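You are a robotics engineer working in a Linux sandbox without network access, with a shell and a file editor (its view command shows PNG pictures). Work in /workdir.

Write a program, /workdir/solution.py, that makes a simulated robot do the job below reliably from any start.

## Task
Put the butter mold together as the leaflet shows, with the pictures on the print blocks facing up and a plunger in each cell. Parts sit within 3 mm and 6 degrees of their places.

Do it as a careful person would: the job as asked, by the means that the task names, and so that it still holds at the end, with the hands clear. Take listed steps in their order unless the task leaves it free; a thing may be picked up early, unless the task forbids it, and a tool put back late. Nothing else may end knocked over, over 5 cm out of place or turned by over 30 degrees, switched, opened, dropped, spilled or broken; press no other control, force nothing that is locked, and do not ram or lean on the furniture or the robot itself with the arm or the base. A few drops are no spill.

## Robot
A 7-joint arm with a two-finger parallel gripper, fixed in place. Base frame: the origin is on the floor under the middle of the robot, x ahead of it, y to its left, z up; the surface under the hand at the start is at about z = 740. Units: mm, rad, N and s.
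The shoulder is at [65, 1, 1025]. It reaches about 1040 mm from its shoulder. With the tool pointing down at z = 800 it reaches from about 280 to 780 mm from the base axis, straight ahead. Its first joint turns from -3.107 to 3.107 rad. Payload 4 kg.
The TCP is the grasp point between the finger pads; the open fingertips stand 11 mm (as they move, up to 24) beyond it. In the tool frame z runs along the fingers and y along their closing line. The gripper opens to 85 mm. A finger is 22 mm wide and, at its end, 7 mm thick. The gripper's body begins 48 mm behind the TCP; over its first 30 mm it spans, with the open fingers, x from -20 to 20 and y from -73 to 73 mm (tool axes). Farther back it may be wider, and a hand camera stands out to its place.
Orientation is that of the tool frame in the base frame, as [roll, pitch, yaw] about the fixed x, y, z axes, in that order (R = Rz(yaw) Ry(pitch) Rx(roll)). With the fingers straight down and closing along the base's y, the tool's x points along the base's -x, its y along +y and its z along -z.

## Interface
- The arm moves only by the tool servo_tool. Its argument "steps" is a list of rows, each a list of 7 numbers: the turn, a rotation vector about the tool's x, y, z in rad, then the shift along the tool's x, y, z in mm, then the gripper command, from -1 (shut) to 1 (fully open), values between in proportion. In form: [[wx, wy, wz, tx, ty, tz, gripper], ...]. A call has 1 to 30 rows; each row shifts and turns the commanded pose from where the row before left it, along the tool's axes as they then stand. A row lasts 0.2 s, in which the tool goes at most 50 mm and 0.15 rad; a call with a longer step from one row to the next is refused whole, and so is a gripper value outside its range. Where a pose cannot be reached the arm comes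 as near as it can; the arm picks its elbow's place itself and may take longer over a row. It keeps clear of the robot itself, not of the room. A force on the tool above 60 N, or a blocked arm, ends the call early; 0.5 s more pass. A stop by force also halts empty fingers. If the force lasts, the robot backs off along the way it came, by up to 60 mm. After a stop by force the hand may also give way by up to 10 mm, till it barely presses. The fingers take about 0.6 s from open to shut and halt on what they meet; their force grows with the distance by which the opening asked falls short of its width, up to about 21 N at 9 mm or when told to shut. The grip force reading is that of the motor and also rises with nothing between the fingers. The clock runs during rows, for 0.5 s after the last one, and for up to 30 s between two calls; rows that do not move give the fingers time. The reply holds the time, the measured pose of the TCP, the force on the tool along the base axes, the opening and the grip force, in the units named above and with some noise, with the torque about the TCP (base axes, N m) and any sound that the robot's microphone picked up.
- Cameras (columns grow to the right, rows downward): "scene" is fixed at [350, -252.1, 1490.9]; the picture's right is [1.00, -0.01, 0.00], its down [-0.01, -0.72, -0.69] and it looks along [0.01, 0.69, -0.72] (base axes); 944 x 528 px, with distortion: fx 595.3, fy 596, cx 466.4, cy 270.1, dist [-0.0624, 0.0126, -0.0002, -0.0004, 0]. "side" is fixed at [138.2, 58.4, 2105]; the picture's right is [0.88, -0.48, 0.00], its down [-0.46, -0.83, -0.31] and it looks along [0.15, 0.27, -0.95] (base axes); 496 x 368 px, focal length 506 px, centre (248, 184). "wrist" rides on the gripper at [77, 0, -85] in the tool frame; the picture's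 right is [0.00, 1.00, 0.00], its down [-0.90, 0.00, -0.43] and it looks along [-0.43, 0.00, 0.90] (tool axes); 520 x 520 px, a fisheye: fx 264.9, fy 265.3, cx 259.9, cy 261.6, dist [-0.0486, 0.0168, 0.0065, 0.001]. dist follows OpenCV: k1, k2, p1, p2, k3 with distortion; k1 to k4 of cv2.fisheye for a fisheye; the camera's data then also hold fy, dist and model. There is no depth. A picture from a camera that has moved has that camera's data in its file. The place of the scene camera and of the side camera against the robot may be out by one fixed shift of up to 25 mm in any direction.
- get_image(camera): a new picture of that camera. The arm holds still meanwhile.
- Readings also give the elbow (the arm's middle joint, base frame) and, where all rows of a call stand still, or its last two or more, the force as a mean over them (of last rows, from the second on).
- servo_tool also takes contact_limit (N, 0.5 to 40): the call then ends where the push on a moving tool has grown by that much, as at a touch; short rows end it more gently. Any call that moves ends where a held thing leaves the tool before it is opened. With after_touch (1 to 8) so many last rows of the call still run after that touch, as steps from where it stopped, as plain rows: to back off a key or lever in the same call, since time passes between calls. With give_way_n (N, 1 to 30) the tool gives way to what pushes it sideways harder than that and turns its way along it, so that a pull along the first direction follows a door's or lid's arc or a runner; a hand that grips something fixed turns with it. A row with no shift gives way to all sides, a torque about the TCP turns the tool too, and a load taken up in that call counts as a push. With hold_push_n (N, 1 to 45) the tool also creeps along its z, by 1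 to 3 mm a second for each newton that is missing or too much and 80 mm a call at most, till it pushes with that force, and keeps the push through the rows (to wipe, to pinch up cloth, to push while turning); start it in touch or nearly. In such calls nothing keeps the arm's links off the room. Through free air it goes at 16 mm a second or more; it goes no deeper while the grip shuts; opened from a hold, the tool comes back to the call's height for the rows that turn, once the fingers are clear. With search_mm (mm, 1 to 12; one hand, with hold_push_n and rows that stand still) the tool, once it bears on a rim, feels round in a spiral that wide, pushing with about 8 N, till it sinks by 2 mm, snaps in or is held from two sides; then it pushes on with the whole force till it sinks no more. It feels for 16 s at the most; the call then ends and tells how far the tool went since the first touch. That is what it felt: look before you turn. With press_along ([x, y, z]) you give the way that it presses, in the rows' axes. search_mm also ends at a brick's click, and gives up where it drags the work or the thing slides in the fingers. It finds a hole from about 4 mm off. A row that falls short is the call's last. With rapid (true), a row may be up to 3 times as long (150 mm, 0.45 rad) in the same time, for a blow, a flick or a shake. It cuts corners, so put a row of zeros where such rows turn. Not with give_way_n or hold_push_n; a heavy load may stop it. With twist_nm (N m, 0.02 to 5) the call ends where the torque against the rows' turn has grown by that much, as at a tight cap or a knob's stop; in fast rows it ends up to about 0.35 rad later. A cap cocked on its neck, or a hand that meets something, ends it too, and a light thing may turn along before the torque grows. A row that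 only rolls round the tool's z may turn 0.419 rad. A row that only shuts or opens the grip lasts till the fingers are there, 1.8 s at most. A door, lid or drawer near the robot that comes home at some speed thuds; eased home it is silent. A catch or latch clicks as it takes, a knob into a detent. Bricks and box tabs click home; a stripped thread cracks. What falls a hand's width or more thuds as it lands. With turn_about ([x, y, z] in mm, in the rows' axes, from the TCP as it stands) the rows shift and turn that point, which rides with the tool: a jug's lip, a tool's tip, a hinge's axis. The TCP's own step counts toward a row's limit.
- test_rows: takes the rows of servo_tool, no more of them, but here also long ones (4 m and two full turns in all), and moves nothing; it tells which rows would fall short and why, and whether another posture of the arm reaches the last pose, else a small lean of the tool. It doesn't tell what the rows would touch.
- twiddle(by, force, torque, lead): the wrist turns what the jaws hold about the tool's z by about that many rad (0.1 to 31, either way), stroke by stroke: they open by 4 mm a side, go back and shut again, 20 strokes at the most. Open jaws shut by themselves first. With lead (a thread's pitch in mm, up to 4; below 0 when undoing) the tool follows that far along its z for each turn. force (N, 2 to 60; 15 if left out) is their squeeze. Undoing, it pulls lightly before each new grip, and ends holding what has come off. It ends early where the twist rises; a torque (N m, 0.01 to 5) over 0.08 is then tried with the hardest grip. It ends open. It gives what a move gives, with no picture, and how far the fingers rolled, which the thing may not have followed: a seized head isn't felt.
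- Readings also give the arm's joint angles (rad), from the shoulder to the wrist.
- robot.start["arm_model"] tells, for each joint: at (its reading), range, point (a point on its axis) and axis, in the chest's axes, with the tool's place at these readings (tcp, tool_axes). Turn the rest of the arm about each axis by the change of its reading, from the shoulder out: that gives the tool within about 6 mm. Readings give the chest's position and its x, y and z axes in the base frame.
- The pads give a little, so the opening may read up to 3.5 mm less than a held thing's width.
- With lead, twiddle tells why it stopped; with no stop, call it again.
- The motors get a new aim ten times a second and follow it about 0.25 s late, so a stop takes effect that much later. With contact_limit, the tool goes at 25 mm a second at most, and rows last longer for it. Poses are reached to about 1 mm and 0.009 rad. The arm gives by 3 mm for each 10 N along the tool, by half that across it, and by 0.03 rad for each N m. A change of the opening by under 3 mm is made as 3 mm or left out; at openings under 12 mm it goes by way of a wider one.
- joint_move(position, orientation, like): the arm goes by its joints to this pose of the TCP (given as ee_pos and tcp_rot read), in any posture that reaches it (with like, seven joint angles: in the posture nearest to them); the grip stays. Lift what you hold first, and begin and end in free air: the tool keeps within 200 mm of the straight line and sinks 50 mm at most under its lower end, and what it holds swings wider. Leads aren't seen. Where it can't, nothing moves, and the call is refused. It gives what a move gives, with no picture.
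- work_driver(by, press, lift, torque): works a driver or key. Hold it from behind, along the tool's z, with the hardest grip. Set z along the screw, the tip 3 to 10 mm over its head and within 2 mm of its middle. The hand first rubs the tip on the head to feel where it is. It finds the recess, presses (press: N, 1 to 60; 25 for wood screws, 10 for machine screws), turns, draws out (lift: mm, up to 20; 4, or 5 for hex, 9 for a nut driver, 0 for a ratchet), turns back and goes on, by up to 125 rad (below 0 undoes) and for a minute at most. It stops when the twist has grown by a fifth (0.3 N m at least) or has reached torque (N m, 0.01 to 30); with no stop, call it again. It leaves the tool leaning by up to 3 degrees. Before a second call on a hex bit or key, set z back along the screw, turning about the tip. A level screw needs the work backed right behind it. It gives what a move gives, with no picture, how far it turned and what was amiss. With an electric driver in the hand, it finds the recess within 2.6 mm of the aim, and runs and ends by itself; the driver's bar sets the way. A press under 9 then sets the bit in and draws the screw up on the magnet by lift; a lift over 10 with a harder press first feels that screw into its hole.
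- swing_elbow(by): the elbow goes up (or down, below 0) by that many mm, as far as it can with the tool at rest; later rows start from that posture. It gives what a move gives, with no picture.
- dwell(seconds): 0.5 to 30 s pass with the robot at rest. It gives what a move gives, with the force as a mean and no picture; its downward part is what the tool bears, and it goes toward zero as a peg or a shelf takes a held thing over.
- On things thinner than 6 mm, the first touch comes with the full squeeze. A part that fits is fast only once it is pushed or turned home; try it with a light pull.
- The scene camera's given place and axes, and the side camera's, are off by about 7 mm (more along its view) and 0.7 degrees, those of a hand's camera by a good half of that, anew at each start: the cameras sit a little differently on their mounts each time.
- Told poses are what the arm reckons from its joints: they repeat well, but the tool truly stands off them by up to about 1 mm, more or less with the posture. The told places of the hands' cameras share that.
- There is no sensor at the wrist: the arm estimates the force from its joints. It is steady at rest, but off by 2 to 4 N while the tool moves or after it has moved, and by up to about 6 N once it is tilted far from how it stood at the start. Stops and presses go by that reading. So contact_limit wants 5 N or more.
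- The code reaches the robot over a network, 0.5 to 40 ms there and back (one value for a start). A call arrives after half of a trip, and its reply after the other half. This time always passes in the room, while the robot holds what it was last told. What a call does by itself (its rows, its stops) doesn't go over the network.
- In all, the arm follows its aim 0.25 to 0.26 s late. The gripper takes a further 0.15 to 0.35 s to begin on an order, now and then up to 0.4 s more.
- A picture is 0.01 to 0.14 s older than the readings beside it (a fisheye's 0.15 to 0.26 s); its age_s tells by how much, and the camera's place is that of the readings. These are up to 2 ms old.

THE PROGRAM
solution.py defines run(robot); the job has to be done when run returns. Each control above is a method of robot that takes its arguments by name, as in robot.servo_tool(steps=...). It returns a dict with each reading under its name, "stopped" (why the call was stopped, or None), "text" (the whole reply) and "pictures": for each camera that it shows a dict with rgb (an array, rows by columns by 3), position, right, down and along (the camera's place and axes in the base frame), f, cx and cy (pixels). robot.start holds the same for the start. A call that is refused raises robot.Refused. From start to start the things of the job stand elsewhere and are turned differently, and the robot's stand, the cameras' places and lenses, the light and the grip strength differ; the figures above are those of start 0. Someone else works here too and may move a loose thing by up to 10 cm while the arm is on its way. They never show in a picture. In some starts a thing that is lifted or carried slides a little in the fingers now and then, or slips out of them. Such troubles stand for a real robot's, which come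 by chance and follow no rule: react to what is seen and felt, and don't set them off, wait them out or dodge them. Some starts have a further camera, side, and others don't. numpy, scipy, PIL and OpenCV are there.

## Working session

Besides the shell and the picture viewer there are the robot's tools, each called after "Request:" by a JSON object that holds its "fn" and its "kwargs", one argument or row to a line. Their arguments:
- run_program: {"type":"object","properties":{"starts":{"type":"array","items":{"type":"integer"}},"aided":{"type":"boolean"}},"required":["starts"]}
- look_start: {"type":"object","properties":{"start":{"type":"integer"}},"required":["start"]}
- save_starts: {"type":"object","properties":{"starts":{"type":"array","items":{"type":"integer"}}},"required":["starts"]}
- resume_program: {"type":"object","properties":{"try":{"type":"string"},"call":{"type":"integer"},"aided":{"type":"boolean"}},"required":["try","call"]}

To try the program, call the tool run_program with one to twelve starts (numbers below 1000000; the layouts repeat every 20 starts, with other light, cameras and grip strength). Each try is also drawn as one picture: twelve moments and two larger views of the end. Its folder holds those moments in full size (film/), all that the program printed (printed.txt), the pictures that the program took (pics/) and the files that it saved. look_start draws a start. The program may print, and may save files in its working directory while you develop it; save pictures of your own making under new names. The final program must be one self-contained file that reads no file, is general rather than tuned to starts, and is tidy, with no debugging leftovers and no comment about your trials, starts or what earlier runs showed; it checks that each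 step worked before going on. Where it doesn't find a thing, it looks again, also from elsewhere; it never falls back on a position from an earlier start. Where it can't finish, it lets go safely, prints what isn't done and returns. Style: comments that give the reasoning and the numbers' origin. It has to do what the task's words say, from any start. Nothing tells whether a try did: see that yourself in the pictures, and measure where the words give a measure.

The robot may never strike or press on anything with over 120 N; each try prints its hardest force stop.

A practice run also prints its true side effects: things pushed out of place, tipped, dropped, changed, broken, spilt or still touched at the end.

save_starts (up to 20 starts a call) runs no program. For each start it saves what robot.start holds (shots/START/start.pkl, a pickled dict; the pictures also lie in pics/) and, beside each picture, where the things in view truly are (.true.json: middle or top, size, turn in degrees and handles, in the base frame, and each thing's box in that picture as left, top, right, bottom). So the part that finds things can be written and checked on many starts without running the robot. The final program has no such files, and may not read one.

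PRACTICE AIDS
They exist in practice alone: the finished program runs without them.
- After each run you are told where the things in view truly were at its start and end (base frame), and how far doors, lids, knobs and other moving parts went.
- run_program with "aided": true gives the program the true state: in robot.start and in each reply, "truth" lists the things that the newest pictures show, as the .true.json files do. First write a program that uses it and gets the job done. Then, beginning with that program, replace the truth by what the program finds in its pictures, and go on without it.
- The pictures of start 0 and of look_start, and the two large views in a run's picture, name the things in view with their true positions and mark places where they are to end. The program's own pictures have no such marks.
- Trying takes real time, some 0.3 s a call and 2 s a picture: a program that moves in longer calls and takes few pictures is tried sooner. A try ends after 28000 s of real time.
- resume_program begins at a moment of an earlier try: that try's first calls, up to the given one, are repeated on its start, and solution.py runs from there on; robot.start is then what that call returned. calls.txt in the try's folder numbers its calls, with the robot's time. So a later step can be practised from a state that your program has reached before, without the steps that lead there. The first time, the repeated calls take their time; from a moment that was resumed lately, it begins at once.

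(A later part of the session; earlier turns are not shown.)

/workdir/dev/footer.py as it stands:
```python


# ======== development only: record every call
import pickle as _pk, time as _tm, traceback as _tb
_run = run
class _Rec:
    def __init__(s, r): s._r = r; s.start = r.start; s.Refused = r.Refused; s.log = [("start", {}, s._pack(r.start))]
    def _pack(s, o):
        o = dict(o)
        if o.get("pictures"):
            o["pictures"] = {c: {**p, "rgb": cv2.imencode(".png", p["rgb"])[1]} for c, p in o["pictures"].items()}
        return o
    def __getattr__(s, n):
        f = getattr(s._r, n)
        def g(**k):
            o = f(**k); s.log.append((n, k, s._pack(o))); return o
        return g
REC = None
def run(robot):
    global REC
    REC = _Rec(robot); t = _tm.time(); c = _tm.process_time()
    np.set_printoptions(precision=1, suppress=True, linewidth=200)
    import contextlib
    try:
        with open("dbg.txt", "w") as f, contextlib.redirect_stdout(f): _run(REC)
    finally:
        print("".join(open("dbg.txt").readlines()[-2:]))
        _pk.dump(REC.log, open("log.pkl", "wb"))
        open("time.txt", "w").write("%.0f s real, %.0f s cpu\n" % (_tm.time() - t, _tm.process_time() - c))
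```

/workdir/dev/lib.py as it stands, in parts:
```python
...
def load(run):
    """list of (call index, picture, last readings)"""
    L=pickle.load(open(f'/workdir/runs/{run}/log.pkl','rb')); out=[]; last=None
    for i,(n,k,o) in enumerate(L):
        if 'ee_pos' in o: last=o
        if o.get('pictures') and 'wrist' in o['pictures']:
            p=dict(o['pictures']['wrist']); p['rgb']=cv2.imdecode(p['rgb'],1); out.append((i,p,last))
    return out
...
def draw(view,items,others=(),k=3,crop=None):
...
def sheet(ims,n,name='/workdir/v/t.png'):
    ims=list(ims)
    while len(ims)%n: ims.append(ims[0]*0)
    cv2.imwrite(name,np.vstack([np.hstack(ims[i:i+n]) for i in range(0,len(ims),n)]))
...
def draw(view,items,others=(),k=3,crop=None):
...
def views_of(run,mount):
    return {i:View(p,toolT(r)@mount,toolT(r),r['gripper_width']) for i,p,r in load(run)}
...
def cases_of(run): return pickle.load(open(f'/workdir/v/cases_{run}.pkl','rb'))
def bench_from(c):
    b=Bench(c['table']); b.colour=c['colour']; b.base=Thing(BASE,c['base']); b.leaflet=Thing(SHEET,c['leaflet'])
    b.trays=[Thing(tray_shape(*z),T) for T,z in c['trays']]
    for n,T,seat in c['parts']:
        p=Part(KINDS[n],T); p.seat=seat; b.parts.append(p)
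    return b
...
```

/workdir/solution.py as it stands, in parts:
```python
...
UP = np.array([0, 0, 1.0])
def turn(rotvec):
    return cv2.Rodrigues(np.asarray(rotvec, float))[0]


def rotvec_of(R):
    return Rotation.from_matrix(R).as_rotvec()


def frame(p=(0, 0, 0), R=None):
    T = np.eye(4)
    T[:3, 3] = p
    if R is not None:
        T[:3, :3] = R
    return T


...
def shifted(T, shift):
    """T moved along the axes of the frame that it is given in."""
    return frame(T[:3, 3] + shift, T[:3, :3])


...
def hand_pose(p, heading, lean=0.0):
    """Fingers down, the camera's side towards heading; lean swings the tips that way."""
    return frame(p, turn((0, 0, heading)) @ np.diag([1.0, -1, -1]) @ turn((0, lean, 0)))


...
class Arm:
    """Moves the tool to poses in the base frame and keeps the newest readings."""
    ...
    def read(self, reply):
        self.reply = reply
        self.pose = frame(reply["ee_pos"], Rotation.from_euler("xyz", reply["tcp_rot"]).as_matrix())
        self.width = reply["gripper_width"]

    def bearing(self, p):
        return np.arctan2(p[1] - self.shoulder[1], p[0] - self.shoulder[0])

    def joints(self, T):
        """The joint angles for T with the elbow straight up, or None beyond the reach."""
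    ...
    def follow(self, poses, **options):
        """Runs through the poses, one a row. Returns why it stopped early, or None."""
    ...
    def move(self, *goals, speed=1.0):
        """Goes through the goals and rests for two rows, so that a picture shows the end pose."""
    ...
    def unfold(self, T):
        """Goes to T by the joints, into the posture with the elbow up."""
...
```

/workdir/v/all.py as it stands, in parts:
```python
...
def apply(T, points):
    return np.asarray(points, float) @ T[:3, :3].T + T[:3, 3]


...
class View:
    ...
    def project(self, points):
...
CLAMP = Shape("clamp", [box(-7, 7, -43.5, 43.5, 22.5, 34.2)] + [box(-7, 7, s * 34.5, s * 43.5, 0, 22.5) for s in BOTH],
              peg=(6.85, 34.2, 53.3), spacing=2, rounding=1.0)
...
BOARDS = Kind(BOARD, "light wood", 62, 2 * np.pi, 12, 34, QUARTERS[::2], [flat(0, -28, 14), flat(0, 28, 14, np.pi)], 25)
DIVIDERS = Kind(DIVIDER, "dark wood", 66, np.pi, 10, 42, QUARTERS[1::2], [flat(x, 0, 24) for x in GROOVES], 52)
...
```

View /workdir/v/t.png

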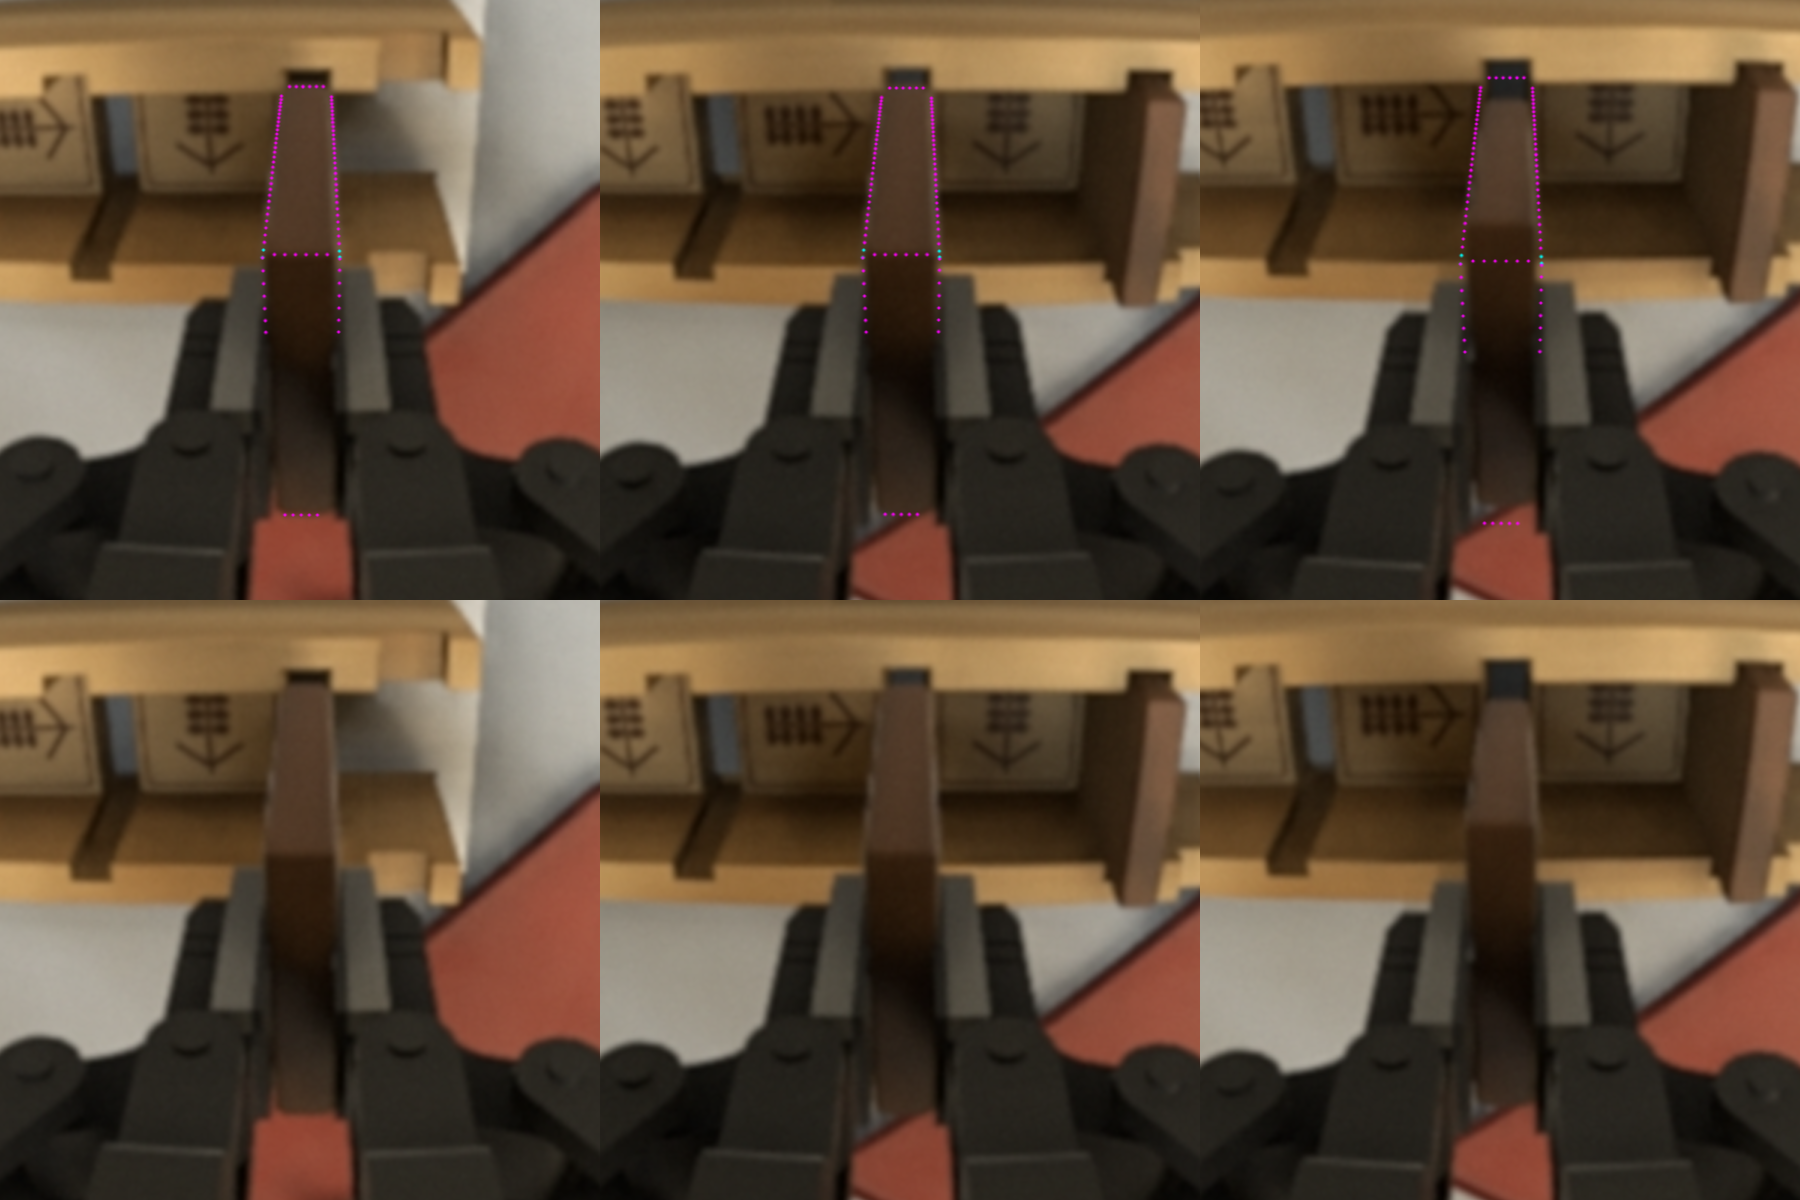

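```bash
cd /workdir && cat > dev/exp2.py <<'EOF'

def run(robot):
    arm=Arm(robot); rng=np.random.default_rng(1)
    b0=arm.bearing(arm.pose[:3,3])
    def at(b,r,z,sw):
        p=arm.shoulder+r*np.array([np.cos(b),np.sin(b),0]); return hand_pose((p[0],p[1],z),b+sw)
    arm.move(shifted(arm.pose,60*UP)); arm.unfold(at(b0,450,1050,0))
    def err(G): return np.r_[(arm.pose-G)[:3,3],1000*rotvec_of(arm.pose[:3,:3]@G[:3,:3].T)].round(2)
    for k in range(6):
        G=at(b0+rng.uniform(-.3,.3),rng.uniform(380,470),1000,rng.uniform(-2,2))
        arm.move(shifted(G,30*UP)); print(k,'arrive',err(shifted(G,30*UP)))
        for h in (20,14,14,14,14,8,8,8,0):
            H=shifted(G,h*UP); e=arm.pose-shifted(G,(arm.pose-G)[2,3]*UP)
            if h not in (20,0):
                sw=rotvec_of(arm.pose[:3,:3]@G[:3,:3].T)
                off=off-np.r_[e[:2,3],0]; ro=ro-sw
            elif h==20: off=np.zeros(3); ro=np.zeros(3)
            A=frame(H[:3,3]+off,turn(ro)@H[:3,:3])
            arm.follow([A,A]); print('   ',h,err(H),'off',off.round(2),(ro*1000).round(1),arm.reply['joint angles'])
EOF
cat src/*.py dev/exp2.py dev/footer.py | sed 's/precision=1/precision=2/' > solution.py
```

```text
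(no output)
```

Request:
{"fn": "run_program", "kwargs": {
  "starts": [0]
}}

```text
start 0: the program crashed; ended at 1 s after 2 calls; force stops 0; side effects: none; picture: runs/012_start0/film.png
truly, at the start (base frame, mm): marble mold base middle [281.0, 454.0, 752.0], turned 1.0 degrees; print block middle [360.0, 209.0, 754.0], turned -42.0 degrees; print block middle [408.0, 261.0, 754.0], turned -42.0 degrees; print block middle [455.0, 312.0, 754.0], turned -42.0 degrees; print block middle [674.0, 396.0, 750.0], turned 118.0 degrees; grooved side board middle [-9.0, 739.0, 775.0], turned 45.0 degrees; grooved side board middle [33.0, 697.0, 775.0], turned 45.0 degrees; mold divider middle [13.0, 562.0, 777.0], turned 45.0 degrees; mold divider middle [52.0, 601.0, 777.0], turned 45.0 degrees; mold divider middle [90.0, 640.0, 777.0], turned 45.0 degrees; mold divider middle [129.0, 680.0, 777.0], turned 45.0 degrees; mold divider middle [168.0, 719.0, 777.0], turned 45.0 degrees; mold clamp middle [655.0, 303.0, 767.0], turned -134.0 degrees; mold clamp middle [568.0, 228.0, 771.0], turned 164.0 degrees; butter plunger middle [418.0, 156.0, 780.0], turned -42.0 degrees; butter plunger middle [471.0, 235.0, 780.0], turned -155.0 degrees
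truly, at the end (base frame, mm): marble mold base middle [281.0, 454.0, 752.0], turned 1.0 degrees; print block middle [360.0, 209.0, 754.0], turned -42.0 degrees; print block middle [408.0, 261.0, 754.0], turned -42.0 degrees; print block middle [455.0, 312.0, 754.0], turned -42.0 degrees; print block middle [674.0, 396.0, 750.0], turned 118.0 degrees; grooved side board middle [-9.0, 739.0, 775.0], turned 45.0 degrees; grooved side board middle [33.0, 697.0, 775.0], turned 45.0 degrees; mold divider middle [13.0, 562.0, 777.0], turned 45.0 degrees; mold divider middle [52.0, 601.0, 777.0], turned 45.0 degrees; mold divider middle [90.0, 640.0, 777.0], turned 45.0 degrees; mold divider middle [129.0, 680.0, 777.0], turned 45.0 degrees; mold divider middle [168.0, 719.0, 777.0], turned 45.0 degrees; mold clamp middle [655.0, 303.0, 767.0], turned -134.0 degrees; mold clamp middle [568.0, 228.0, 771.0], turned 164.0 degrees; butter plunger middle [418.0, 156.0, 780.0], turned -42.0 degrees; butter plunger middle [471.0, 235.0, 780.0], turned -155.0 degrees

Traceback (most recent call last):
  File "solution.py", line 1321, in run
    with open("dbg.txt", "w") as f, contextlib.redirect_stdout(f): _run(REC)
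                                                                   ~~~~^^^^^
  File "solution.py", line 1284, in run
    arm.move(shifted(arm.pose,60*UP)); arm.unfold(at(b0,450,1050,0))
                                       ~~~~~~~~~~^^^^^^^^^^^^^^^^^^^
  File "solution.py", line 755, in unfold
    self.read(self.robot.joint_move(
              ~~~~~~~~~~~~~~~~~~~~~^
  File "solution.py", line 1312, in g
    o = f(**k); s.log.append((n, k, s._pack(o))); return o
Refused: it found no way there; nothing moved
```

```bash
cd /workdir && python3 - <<'EOF'
s=open('dev/exp2.py').read()
s=s.replace("arm.move(shifted(arm.pose,60*UP)); arm.unfold(at(b0,450,1050,0))","arm.move(shifted(arm.pose,100*UP)); print(arm.reply['joint angles'],arm.joints(at(b0,450,1050,0)),b0); b0=1.0; arm.move(at(b0,450,1050,0))")
s=s.replace("rng.uniform(380,470),1000","rng.uniform(430,520),900")
open('dev/exp2.py','w').write(s)
EOF
cat src/*.py dev/exp2.py dev/footer.py | sed 's/precision=1/precision=2/' > solution.py
```

```text
(no output)
```

Request:
{"fn": "run_program", "kwargs": {
  "starts": [0],
  "aided": true
}}

```text
start 0: the program ran to its end; ended at 74 s after 62 calls; force stops 0; side effects: none; picture: runs/013_start0/film.png
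truly, at the start (base frame, mm): marble mold base middle [281.0, 454.0, 752.0], turned 1.0 degrees; print block middle [360.0, 209.0, 754.0], turned -42.0 degrees; print block middle [408.0, 261.0, 754.0], turned -42.0 degrees; print block middle [455.0, 312.0, 754.0], turned -42.0 degrees; print block middle [674.0, 396.0, 750.0], turned 118.0 degrees; grooved side board middle [-9.0, 739.0, 775.0], turned 45.0 degrees; grooved side board middle [33.0, 697.0, 775.0], turned 45.0 degrees; mold divider middle [13.0, 562.0, 777.0], turned 45.0 degrees; mold divider middle [52.0, 601.0, 777.0], turned 45.0 degrees; mold divider middle [90.0, 640.0, 777.0], turned 45.0 degrees; mold divider middle [129.0, 680.0, 777.0], turned 45.0 degrees; mold divider middle [168.0, 719.0, 777.0], turned 45.0 degrees; mold clamp middle [655.0, 303.0, 767.0], turned -134.0 degrees; mold clamp middle [568.0, 228.0, 771.0], turned 164.0 degrees; butter plunger middle [418.0, 156.0, 780.0], turned -42.0 degrees; butter plunger middle [471.0, 235.0, 780.0], turned -155.0 degrees
truly, at the end (base frame, mm): marble mold base middle [281.0, 454.0, 752.0], turned 1.0 degrees; print block middle [360.0, 209.0, 754.0], turned -42.0 degrees; print block middle [408.0, 261.0, 754.0], turned -42.0 degrees; print block middle [455.0, 312.0, 754.0], turned -42.0 degrees; print block middle [674.0, 396.0, 750.0], turned 118.0 degrees; grooved side board middle [-9.0, 739.0, 775.0], turned 45.0 degrees; grooved side board middle [33.0, 697.0, 775.0], turned 45.0 degrees; mold divider middle [13.0, 562.0, 777.0], turned 45.0 degrees; mold divider middle [52.0, 601.0, 777.0], turned 45.0 degrees; mold divider middle [90.0, 640.0, 777.0], turned 45.0 degrees; mold divider middle [129.0, 680.0, 777.0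], turned 45.0 degrees; mold divider middle [168.0, 719.0, 777.0], turned 45.0 degrees; mold clamp middle [655.0, 303.0, 767.0], turned -134.0 degrees; mold clamp middle [568.0, 228.0, 771.0], turned 164.0 degrees; butter plunger middle [418.0, 156.0, 780.0], turned -42.0 degrees; butter plunger middle [471.0, 235.0, 780.0], turned -155.0 degrees
    8 [-0.43 -0.08  0.    1.88  3.66  5.45] off [-0.07 -0.17  0.  ] [ 0.7 -1.9  6.8] [1.367, 0.499, 0.581, 1.752, -0.325, 0.986, -0.07]
    0 [ 0.47 -0.28  0.    2.99  1.99  5.45] off [-0.07 -0.17  0.  ] [ 0.7 -1.9  6.8] [1.36, 0.51, 0.574, 1.765, -0.333, 0.965, -0.061]
```

```bash
cd /workdir && cat runs/013_start0/dbg.txt
```

```text
[1.656, 0.456, -0.024, 1.141, 0.01, 1.545, 1.461] [ 1.67  0.34  0.    1.42 -0.    1.37  0.  ] 1.6741114710443181
0 arrive [-0.06 -0.78 -0.3  -2.07  4.2  -0.73]
    20 [-0.26 -0.58 -0.3  -2.07  4.2  -0.73] off [0. 0. 0.] [0. 0. 0.] [1.45, 0.684, 0.78, 1.47, -0.499, 1.197, -1.014]
    14 [ 0.14  0.52  0.4  -1.48 -4.81 -0.73] off [0.26 0.58 0.  ] [ 2.1 -4.2  0.7] [1.466, 0.696, 0.799, 1.478, -0.515, 1.183, -1.005]
    14 [-0.46 -0.18  0.    2.67  2.1   1.27] off [0.13 0.06 0.  ] [3.6 0.6 1.5] [1.461, 0.693, 0.796, 1.485, -0.52, 1.182, -0.997]
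    14 [ 0.94 -0.18  0.    2.67  2.1   1.27] off [0.59 0.23 0.  ] [ 0.9 -1.5  0.2] [1.459, 0.695, 0.796, 1.482, -0.52, 1.183, -0.997]
    14 [-0.16 -0.28  0.    2.67  2.1   1.27] off [-0.34  0.41  0.  ] [-1.8 -3.6 -1.1] [1.461, 0.693, 0.796, 1.484, -0.52, 1.182, -0.998]
    8 [ 0.14  0.32 -0.2  -4.69 -6.68  1.26] off [-0.18  0.69  0.  ] [-4.5 -5.7 -2.3] [1.466, 0.705, 0.794, 1.487, -0.517, 1.169, -1.004]
    8 [-0.36  0.02 -0.3   2.68  2.09 -7.73] off [-0.31  0.37  0.  ] [ 0.2  1.  -3.6] [1.459, 0.7, 0.792, 1.494, -0.525, 1.168, -1.002]
    8 [-0.26  0.32 -0.1  -5.12  2.26  1.27] off [0.05 0.35 0.  ] [-2.4 -1.1  4.1] [1.459, 0.705, 0.791, 1.484, -0.52, 1.176, -1.0]
    0 [-0.16  0.12 -0.1  -5.12  2.26  1.27] off [0.05 0.35 0.  ] [-2.4 -1.1  4.1] [1.456, 0.716, 0.784, 1.494, -0.527, 1.159, -0.995]
1 arrive [ 0.43 -0.49  0.3   2.55  0.16 -3.49]
    20 [ 0.53 -0.39  0.2   0.91  1.3  -6.5 ] off [0. 0. 0.] [0. 0. 0.] [1.564, 0.494, 0.443, 1.677, -0.241, 1.025, -0.084]
    14 [-0.27  0.11  0.4   0.91  1.31  2.5 ] off [-0.53  0.39  0.  ] [-0.9 -1.3  6.5] [1.56, 0.503, 0.436, 1.684, -0.244, 1.009, -0.075]
    14 [-0.27  0.11  0.6   0.91  1.31  2.5 ] off [-0.26  0.28  0.  ] [-1.8 -2.6  4. ] [1.56, 0.501, 0.436, 1.684, -0.244, 1.009, -0.075]
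    14 [ 0.13  0.41 -0.5   0.91  1.31  4.5 ] off [0.01 0.16 0.  ] [-2.7 -3.9  1.5] [1.583, 0.508, 0.473, 1.684, -0.267, 1.012, -0.052]
    14 [ 0.33 -0.69 -0.3   0.88 -7.45 -6.51] off [-0.12 -0.25  0.  ] [-3.6 -5.2 -3. ] [1.593, 0.504, 0.478, 1.691, -0.26, 1.005, -0.07]
    8 [ 0.23  0.21  0.3  -7.8   1.03  4.52] off [-0.45  0.44  0.  ] [-4.5  2.2  3.5] [1.581, 0.52, 0.469, 1.684, -0.267, 1.009, -0.054]
    8 [ 0.23  0.11  0.5   0.91  1.3  -5.5 ] off [-0.68  0.23  0.  ] [ 3.3  1.2 -1. ] [1.581, 0.515, 0.471, 1.693, -0.271, 0.997, -0.058]
    8 [-0.57  0.11  0.4   0.91  1.31  4.5 ] off [-0.91  0.12  0.  ] [ 2.4 -0.1  4.5] [1.583, 0.513, 0.468, 1.695, -0.269, 0.997, -0.054]
    0 [-0.87  0.41  0.1   0.91  1.31  2.5 ] off [-0.91  0.12  0.  ] [ 2.4 -0.1  4.5] [1.578, 0.525, 0.461, 1.705, -0.276, 0.976, -0.049]
2 arrive [ 0.17 -0.13 -0.5   2.88 -0.93 -6.  ]
    20 [ 0.17 -0.13  0.1   1.9  -0.76 -6.  ] off [0. 0. 0.] [0. 0. 0.] [1.428, 0.503, 0.349, 1.644, -0.194, 1.028, 0.372]
    14 [ 0.17 -0.33  0.    1.87 -0.93  3.  ] off [-0.17  0.13  0.  ] [-1.9  0.8  6. ] [1.422, 0.51, 0.344, 1.655, -0.195, 1.009, 0.382]
    14 [ 0.07 -0.23  0.3   3.84 -1.28  3.  ] off [-0.34  0.46  0.  ] [-3.8  1.7  3. ] [1.422, 0.51, 0.344, 1.655, -0.195, 1.009, 0.382]
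    14 [ 0.17 -0.13  0.3  -5.2  -0.7   3.01] off [-0.42  0.68  0.  ] [-7.6  3.  -0. ] [1.424, 0.515, 0.344, 1.644, -0.192, 1.021, 0.377]
    14 [-0.13  0.87  0.3  -5.72  7.73 -6.02] off [-0.59  0.81  0.  ] [-2.4  3.7 -3. ] [1.419, 0.517, 0.342, 1.639, -0.201, 1.028, 0.377]
    8 [-0.13 -0.43 -0.5   2.85 -1.1   3.  ] off [-0.46 -0.06  0.  ] [ 3.3 -4.1  3. ] [1.421, 0.517, 0.339, 1.665, -0.197, 0.991, 0.382]
    8 [-0.03 -0.43 -0.4   2.85 -1.1   3.  ] off [-0.33  0.37  0.  ] [ 0.5 -3.  -0. ] [1.421, 0.517, 0.339, 1.665, -0.197, 0.991, 0.382]
    8 [-0.23  0.67 -0.3   3.06  0.05 -6.  ] off [-0.31  0.8   0.  ] [-2.4 -1.9 -3. ] [1.422, 0.518, 0.34, 1.662, -0.199, 0.993, 0.374]
    0 [ 0.17  0.17 -0.3   3.06  0.05 -6.  ] off [-0.31  0.8   0.  ] [-2.4 -1.9 -3. ] [1.419, 0.529, 0.335, 1.674, -0.202, 0.97, 0.379]
3 arrive [ 0.1  -0.85  0.2   4.37  3.63  0.89]
    20 [ 0.2  -0.75 -0.2   5.14  2.97 -2.1 ] off [0. 0. 0.] [0. 0. 0.] [1.026, 0.586, 0.508, 1.536, -0.312, 1.101, 0.422]
    14 [-0.5   0.35 -0.4  -4.26 -5.03 -0.11] off [-0.2   0.75  0.  ] [-5.1 -3.   2.1] [1.037, 0.595, 0.51, 1.545, -0.305, 1.082, 0.414]
    14 [ 0.6  -0.05 -0.3  -4.08  2.92 -0.11] off [0.29 0.41 0.  ] [-0.9  2.1  2.2] [1.026, 0.6, 0.506, 1.532, -0.311, 1.094, 0.419]
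    14 [-0.3   0.05 -0.1   4.49  2.22 -0.1 ] off [-0.31  0.46  0.  ] [ 3.2 -0.9  2.3] [1.025, 0.593, 0.504, 1.543, -0.316, 1.086, 0.424]
    14 [-0.3   0.15 -0.2   4.49  2.22 -0.1 ] off [-0.02  0.42  0.  ] [-1.3 -3.1  2.4] [1.025, 0.593, 0.504, 1.543, -0.316, 1.086, 0.424]
    8 [ 0.7  -0.05  0.   -4.26 -5.03 -0.11] off [0.28 0.27 0.  ] [-5.8 -5.3  2.5] [1.031, 0.602, 0.504, 1.55, -0.309, 1.068, 0.417]
    8 [-0.2   0.35  0.   -4.26 -5.03 -0.11] off [-0.42  0.32  0.  ] [-1.5 -0.3  2.6] [1.033, 0.6, 0.504, 1.553, -0.309, 1.068, 0.415]
    8 [ 0.    0.25  0.1   4.49  2.22 -0.1 ] off [-0.23 -0.02  0.  ] [2.7 4.8 2.7] [1.021, 0.6, 0.499, 1.552, -0.319, 1.072, 0.428]
    0 [-0.4  -0.15 -0.3   4.49  2.22 -0.1 ] off [-0.23 -0.02  0.  ] [2.7 4.8 2.7] [1.018, 0.611, 0.492, 1.564, -0.325, 1.049, 0.431]
4 arrive [ 0.75  0.06 -0.5   6.1  -4.36 -2.6 ]
    20 [ 0.35 -0.44  0.1   1.8  -1.82 -4.62] off [0. 0. 0.] [0. 0. 0.] [1.316, 0.628, 0.696, 1.529, -0.428, 1.138, -0.426]
    14 [-0.05  0.36 -0.4   2.8  -1.7   4.38] off [-0.35  0.44  0.  ] [-1.8  1.8  4.6] [1.312, 0.635, 0.689, 1.538, -0.433, 1.124, -0.415]
    14 [ 0.25  0.46  0.   -4.12  4.58 -2.61] off [-0.3   0.08  0.  ] [-4.6  3.5  0.2] [1.309, 0.642, 0.689, 1.525, -0.433, 1.138, -0.422]
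    14 [ 0.05  0.06 -0.1   4.12 -4.58 -2.61] off [-0.56 -0.38  0.  ] [-0.5 -1.1  2.8] [1.314, 0.634, 0.691, 1.541, -0.431, 1.119, -0.422]
    14 [-0.25 -0.74 -0.2  -7.12  4.22  6.4 ] off [-0.61 -0.44  0.  ] [-4.6  3.5  5.5] [1.309, 0.641, 0.686, 1.527, -0.428, 1.138, -0.417]
    8 [ 0.15 -0.04 -0.1   2.13 -4.8  -2.61] off [-0.36  0.3   0.  ] [ 2.5 -0.7 -0.9] [1.311, 0.641, 0.684, 1.548, -0.436, 1.105, -0.419]
    8 [-0.65 -0.04  0.    3.13  4.37 -2.63] off [-0.51  0.34  0.  ] [0.4 4.1 1.7] [1.306, 0.642, 0.681, 1.545, -0.44, 1.114, -0.415]
    8 [ 0.45 -0.14 -0.3   3.13  4.37 -2.63] off [0.14 0.38 0.  ] [-2.7 -0.3  4.3] [1.304, 0.644, 0.681, 1.541, -0.44, 1.115, -0.414]
    0 [ 0.35  0.16  0.    1.03 -3.91 -2.62] off [0.14 0.38 0.  ] [-2.7 -0.3  4.3] [1.307, 0.651, 0.677, 1.557, -0.442, 1.087, -0.414]
5 arrive [-0.33 -0.68 -0.4   4.67  3.08 -3.55]
    20 [-0.03 -0.28 -0.1   1.9   3.65 -3.55] off [0. 0. 0.] [0. 0. 0.] [1.377, 0.483, 0.597, 1.735, -0.316, 1.021, -0.084]
    14 [-0.23  0.02 -0.3   1.97 -5.89 -3.56] off [0.03 0.28 0.  ] [-1.9 -3.6  3.6] [1.381, 0.49, 0.593, 1.749, -0.316, 0.995, -0.087]
    14 [ 0.27  0.12 -0.1  -6.87  3.84  5.46] off [0.27 0.25 0.  ] [-3.9  2.2  7.1] [1.374, 0.497, 0.59, 1.735, -0.316, 1.014, -0.079]
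    14 [ 0.57 -0.08 -0.5   3.    1.98 -3.55] off [-0.    0.13  0.  ] [ 3.  -1.6  1.6] [1.37, 0.492, 0.59, 1.744, -0.321, 1.004, -0.08]
    14 [-0.63  0.02 -0.3   2.55 -6.71  5.44] off [-0.57  0.2   0.  ] [-0.  -3.6  5.2] [1.381, 0.487, 0.592, 1.751, -0.314, 0.993, -0.082]
    8 [ 0.47  0.22  0.    2.45  2.81 -3.55] off [0.06 0.18 0.  ] [-2.6  3.1 -0.2] [1.367, 0.501, 0.585, 1.751, -0.326, 0.988, -0.075]
    8 [-0.33  0.12  0.   -5.75  2.2  -3.54] off [-0.4  -0.05  0.  ] [-5.   0.3  3.3] [1.372, 0.504, 0.586, 1.745, -0.321, 0.997, -0.084]
    8 [-0.43 -0.08  0.    1.88  3.66  5.45] off [-0.07 -0.17  0.  ] [ 0.7 -1.9  6.8] [1.367, 0.499, 0.581, 1.752, -0.325, 0.986, -0.07]
    0 [ 0.47 -0.28  0.    2.99  1.99  5.45] off [-0.07 -0.17  0.  ] [ 0.7 -1.9  6.8] [1.36, 0.51, 0.574, 1.765, -0.333, 0.965, -0.061]
```

```bash
cd /workdir && export OMP_NUM_THREADS=1 && cat > v/a.py <<'EOF'
import pickle,numpy as np
np.set_printoptions(precision=2,suppress=True,linewidth=200)
L=pickle.load(open('/workdir/runs/013_start0/log.pkl','rb'))
for n,k,o in L[:42]:
    print(np.array(o['ee_pos']), np.array(o['tcp_rot'])/0.009)
EOF
python3 v/a.py
```

```text
[  8.5 496.6 984.8] [ 349.11    0.   -349.  ]
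[   8.5  497.  1084.9] [ 349.11    0.   -349.  ]
[ 303.1  378.1 1049.7] [-348.89    0.    111.56]
[335.4 434.9 929.7] [348.67   0.33 -46.33]
[335.2 435.1 919.7] [348.67   0.33 -46.33]
[335.6 436.2 914.4] [-349.     -0.56  -46.33]
[335.  435.5 914. ] [-348.89    0.33  -46.11]
[336.4 435.5 914. ] [-348.89    0.33  -46.11]
[335.3 435.4 914. ] [-348.89    0.33  -46.11]
[335.6 436.  907.8] [348.89  -0.89 -46.11]
[335.1 435.7 907.7] [-348.89    0.33  -47.11]
[335.2 436.  907.9] [348.44   0.   -46.11]
[335.3 435.8 899.9] [348.44   0.   -46.11]
[196.5 436.8 930.3] [-348.89   -0.22  106.56]
[196.6 436.9 920.2] [-348.89    0.    106.22]
[195.8 437.4 914.4] [-348.89    0.    107.22]
[195.8 437.4 914.6] [-348.89    0.    107.22]
[196.2 437.7 913.5] [-348.89    0.    107.44]
[196.4 436.6 913.7] [348.44  -0.56 106.22]
[196.3 437.5 908.3] [348.67   0.78 107.44]
[196.3 437.4 908.5] [-348.89    0.    106.33]
[195.5 437.4 908.4] [-348.89    0.    107.44]
[195.2 437.7 900.1] [-348.89    0.    107.22]
[230.8 434.3 929.5] [-349.11   -0.33  154.33]
[230.8 434.3 920.1] [-349.11   -0.22  154.33]
[230.8 434.1 914. ] [349.    -0.22 155.33]
[230.7 434.2 914.3] [349.    -0.44 155.33]
[230.8 434.3 914.3] [348.89   0.56 155.33]
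[230.5 435.3 914.3] [-348.33    0.78  154.33]
[230.5 434.  907.5] [349.    -0.33 155.33]
[230.6 434.  907.6] [349.    -0.33 155.33]
[230.4 435.1 907.7] [-349.     -0.33  154.33]
[230.8 434.6 899.7] [-349.     -0.33  154.33]
[435.5 326.  930.2] [-348.44   -0.11   96.67]
[435.6 326.1 919.8] [-348.44   -0.22   96.33]
[434.9 327.2 913.6] [348.33   0.    96.56]
[436.  326.8 913.7] [-349.11    0.56   96.56]
[435.1 326.9 913.9] [-348.56   -0.22   96.56]
[435.1 327.  913.8] [-348.56   -0.22   96.56]
[436.1 326.8 908. ] [348.33   0.    96.56]
[435.2 327.2 908. ] [348.33   0.    96.56]
[435.4 327.1 908.1] [-348.56   -0.22   96.56]
```

```bash
cd /workdir && export OMP_NUM_THREADS=1 OPENBLAS_NUM_THREADS=1 && cat > v/a.py <<'EOF'
exec(open('/workdir/dev/lib.py').read())
ims=[]
for run in ('011_start4','011_start6'):
  C=cases_of(run); V=views_of(run,C[-1]['mount']); idx=sorted(V); n=0
  for c in C:
    if c['name']=='measure_in_hand' and c['parts'][c['held']][0]=='clamp' and n<3:
        i=c['call']; n+=1; b=bench_from(c)
        print(run,i)
        v=V[i]; T=v.tool@c['after']['in_hand']
        items=[(CLAMP,T)]+[(p.shape,p.T) for p in b.parts if p.seat is not None and p.kind in (BOARDS,DIVIDERS)]
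        im=draw(v,items,k=3); cc=v.project(apply(T,(0,0,10)))*3
        ims.append(cv2.getRectSubPix(im,(660,660),tuple(np.rint(cc))))
sheet(ims,3)
EOF
python3 v/a.py
```

```text
011_start4 246
011_start4 253
011_start4 271
011_start6 252
011_start6 259
011_start6 272
```

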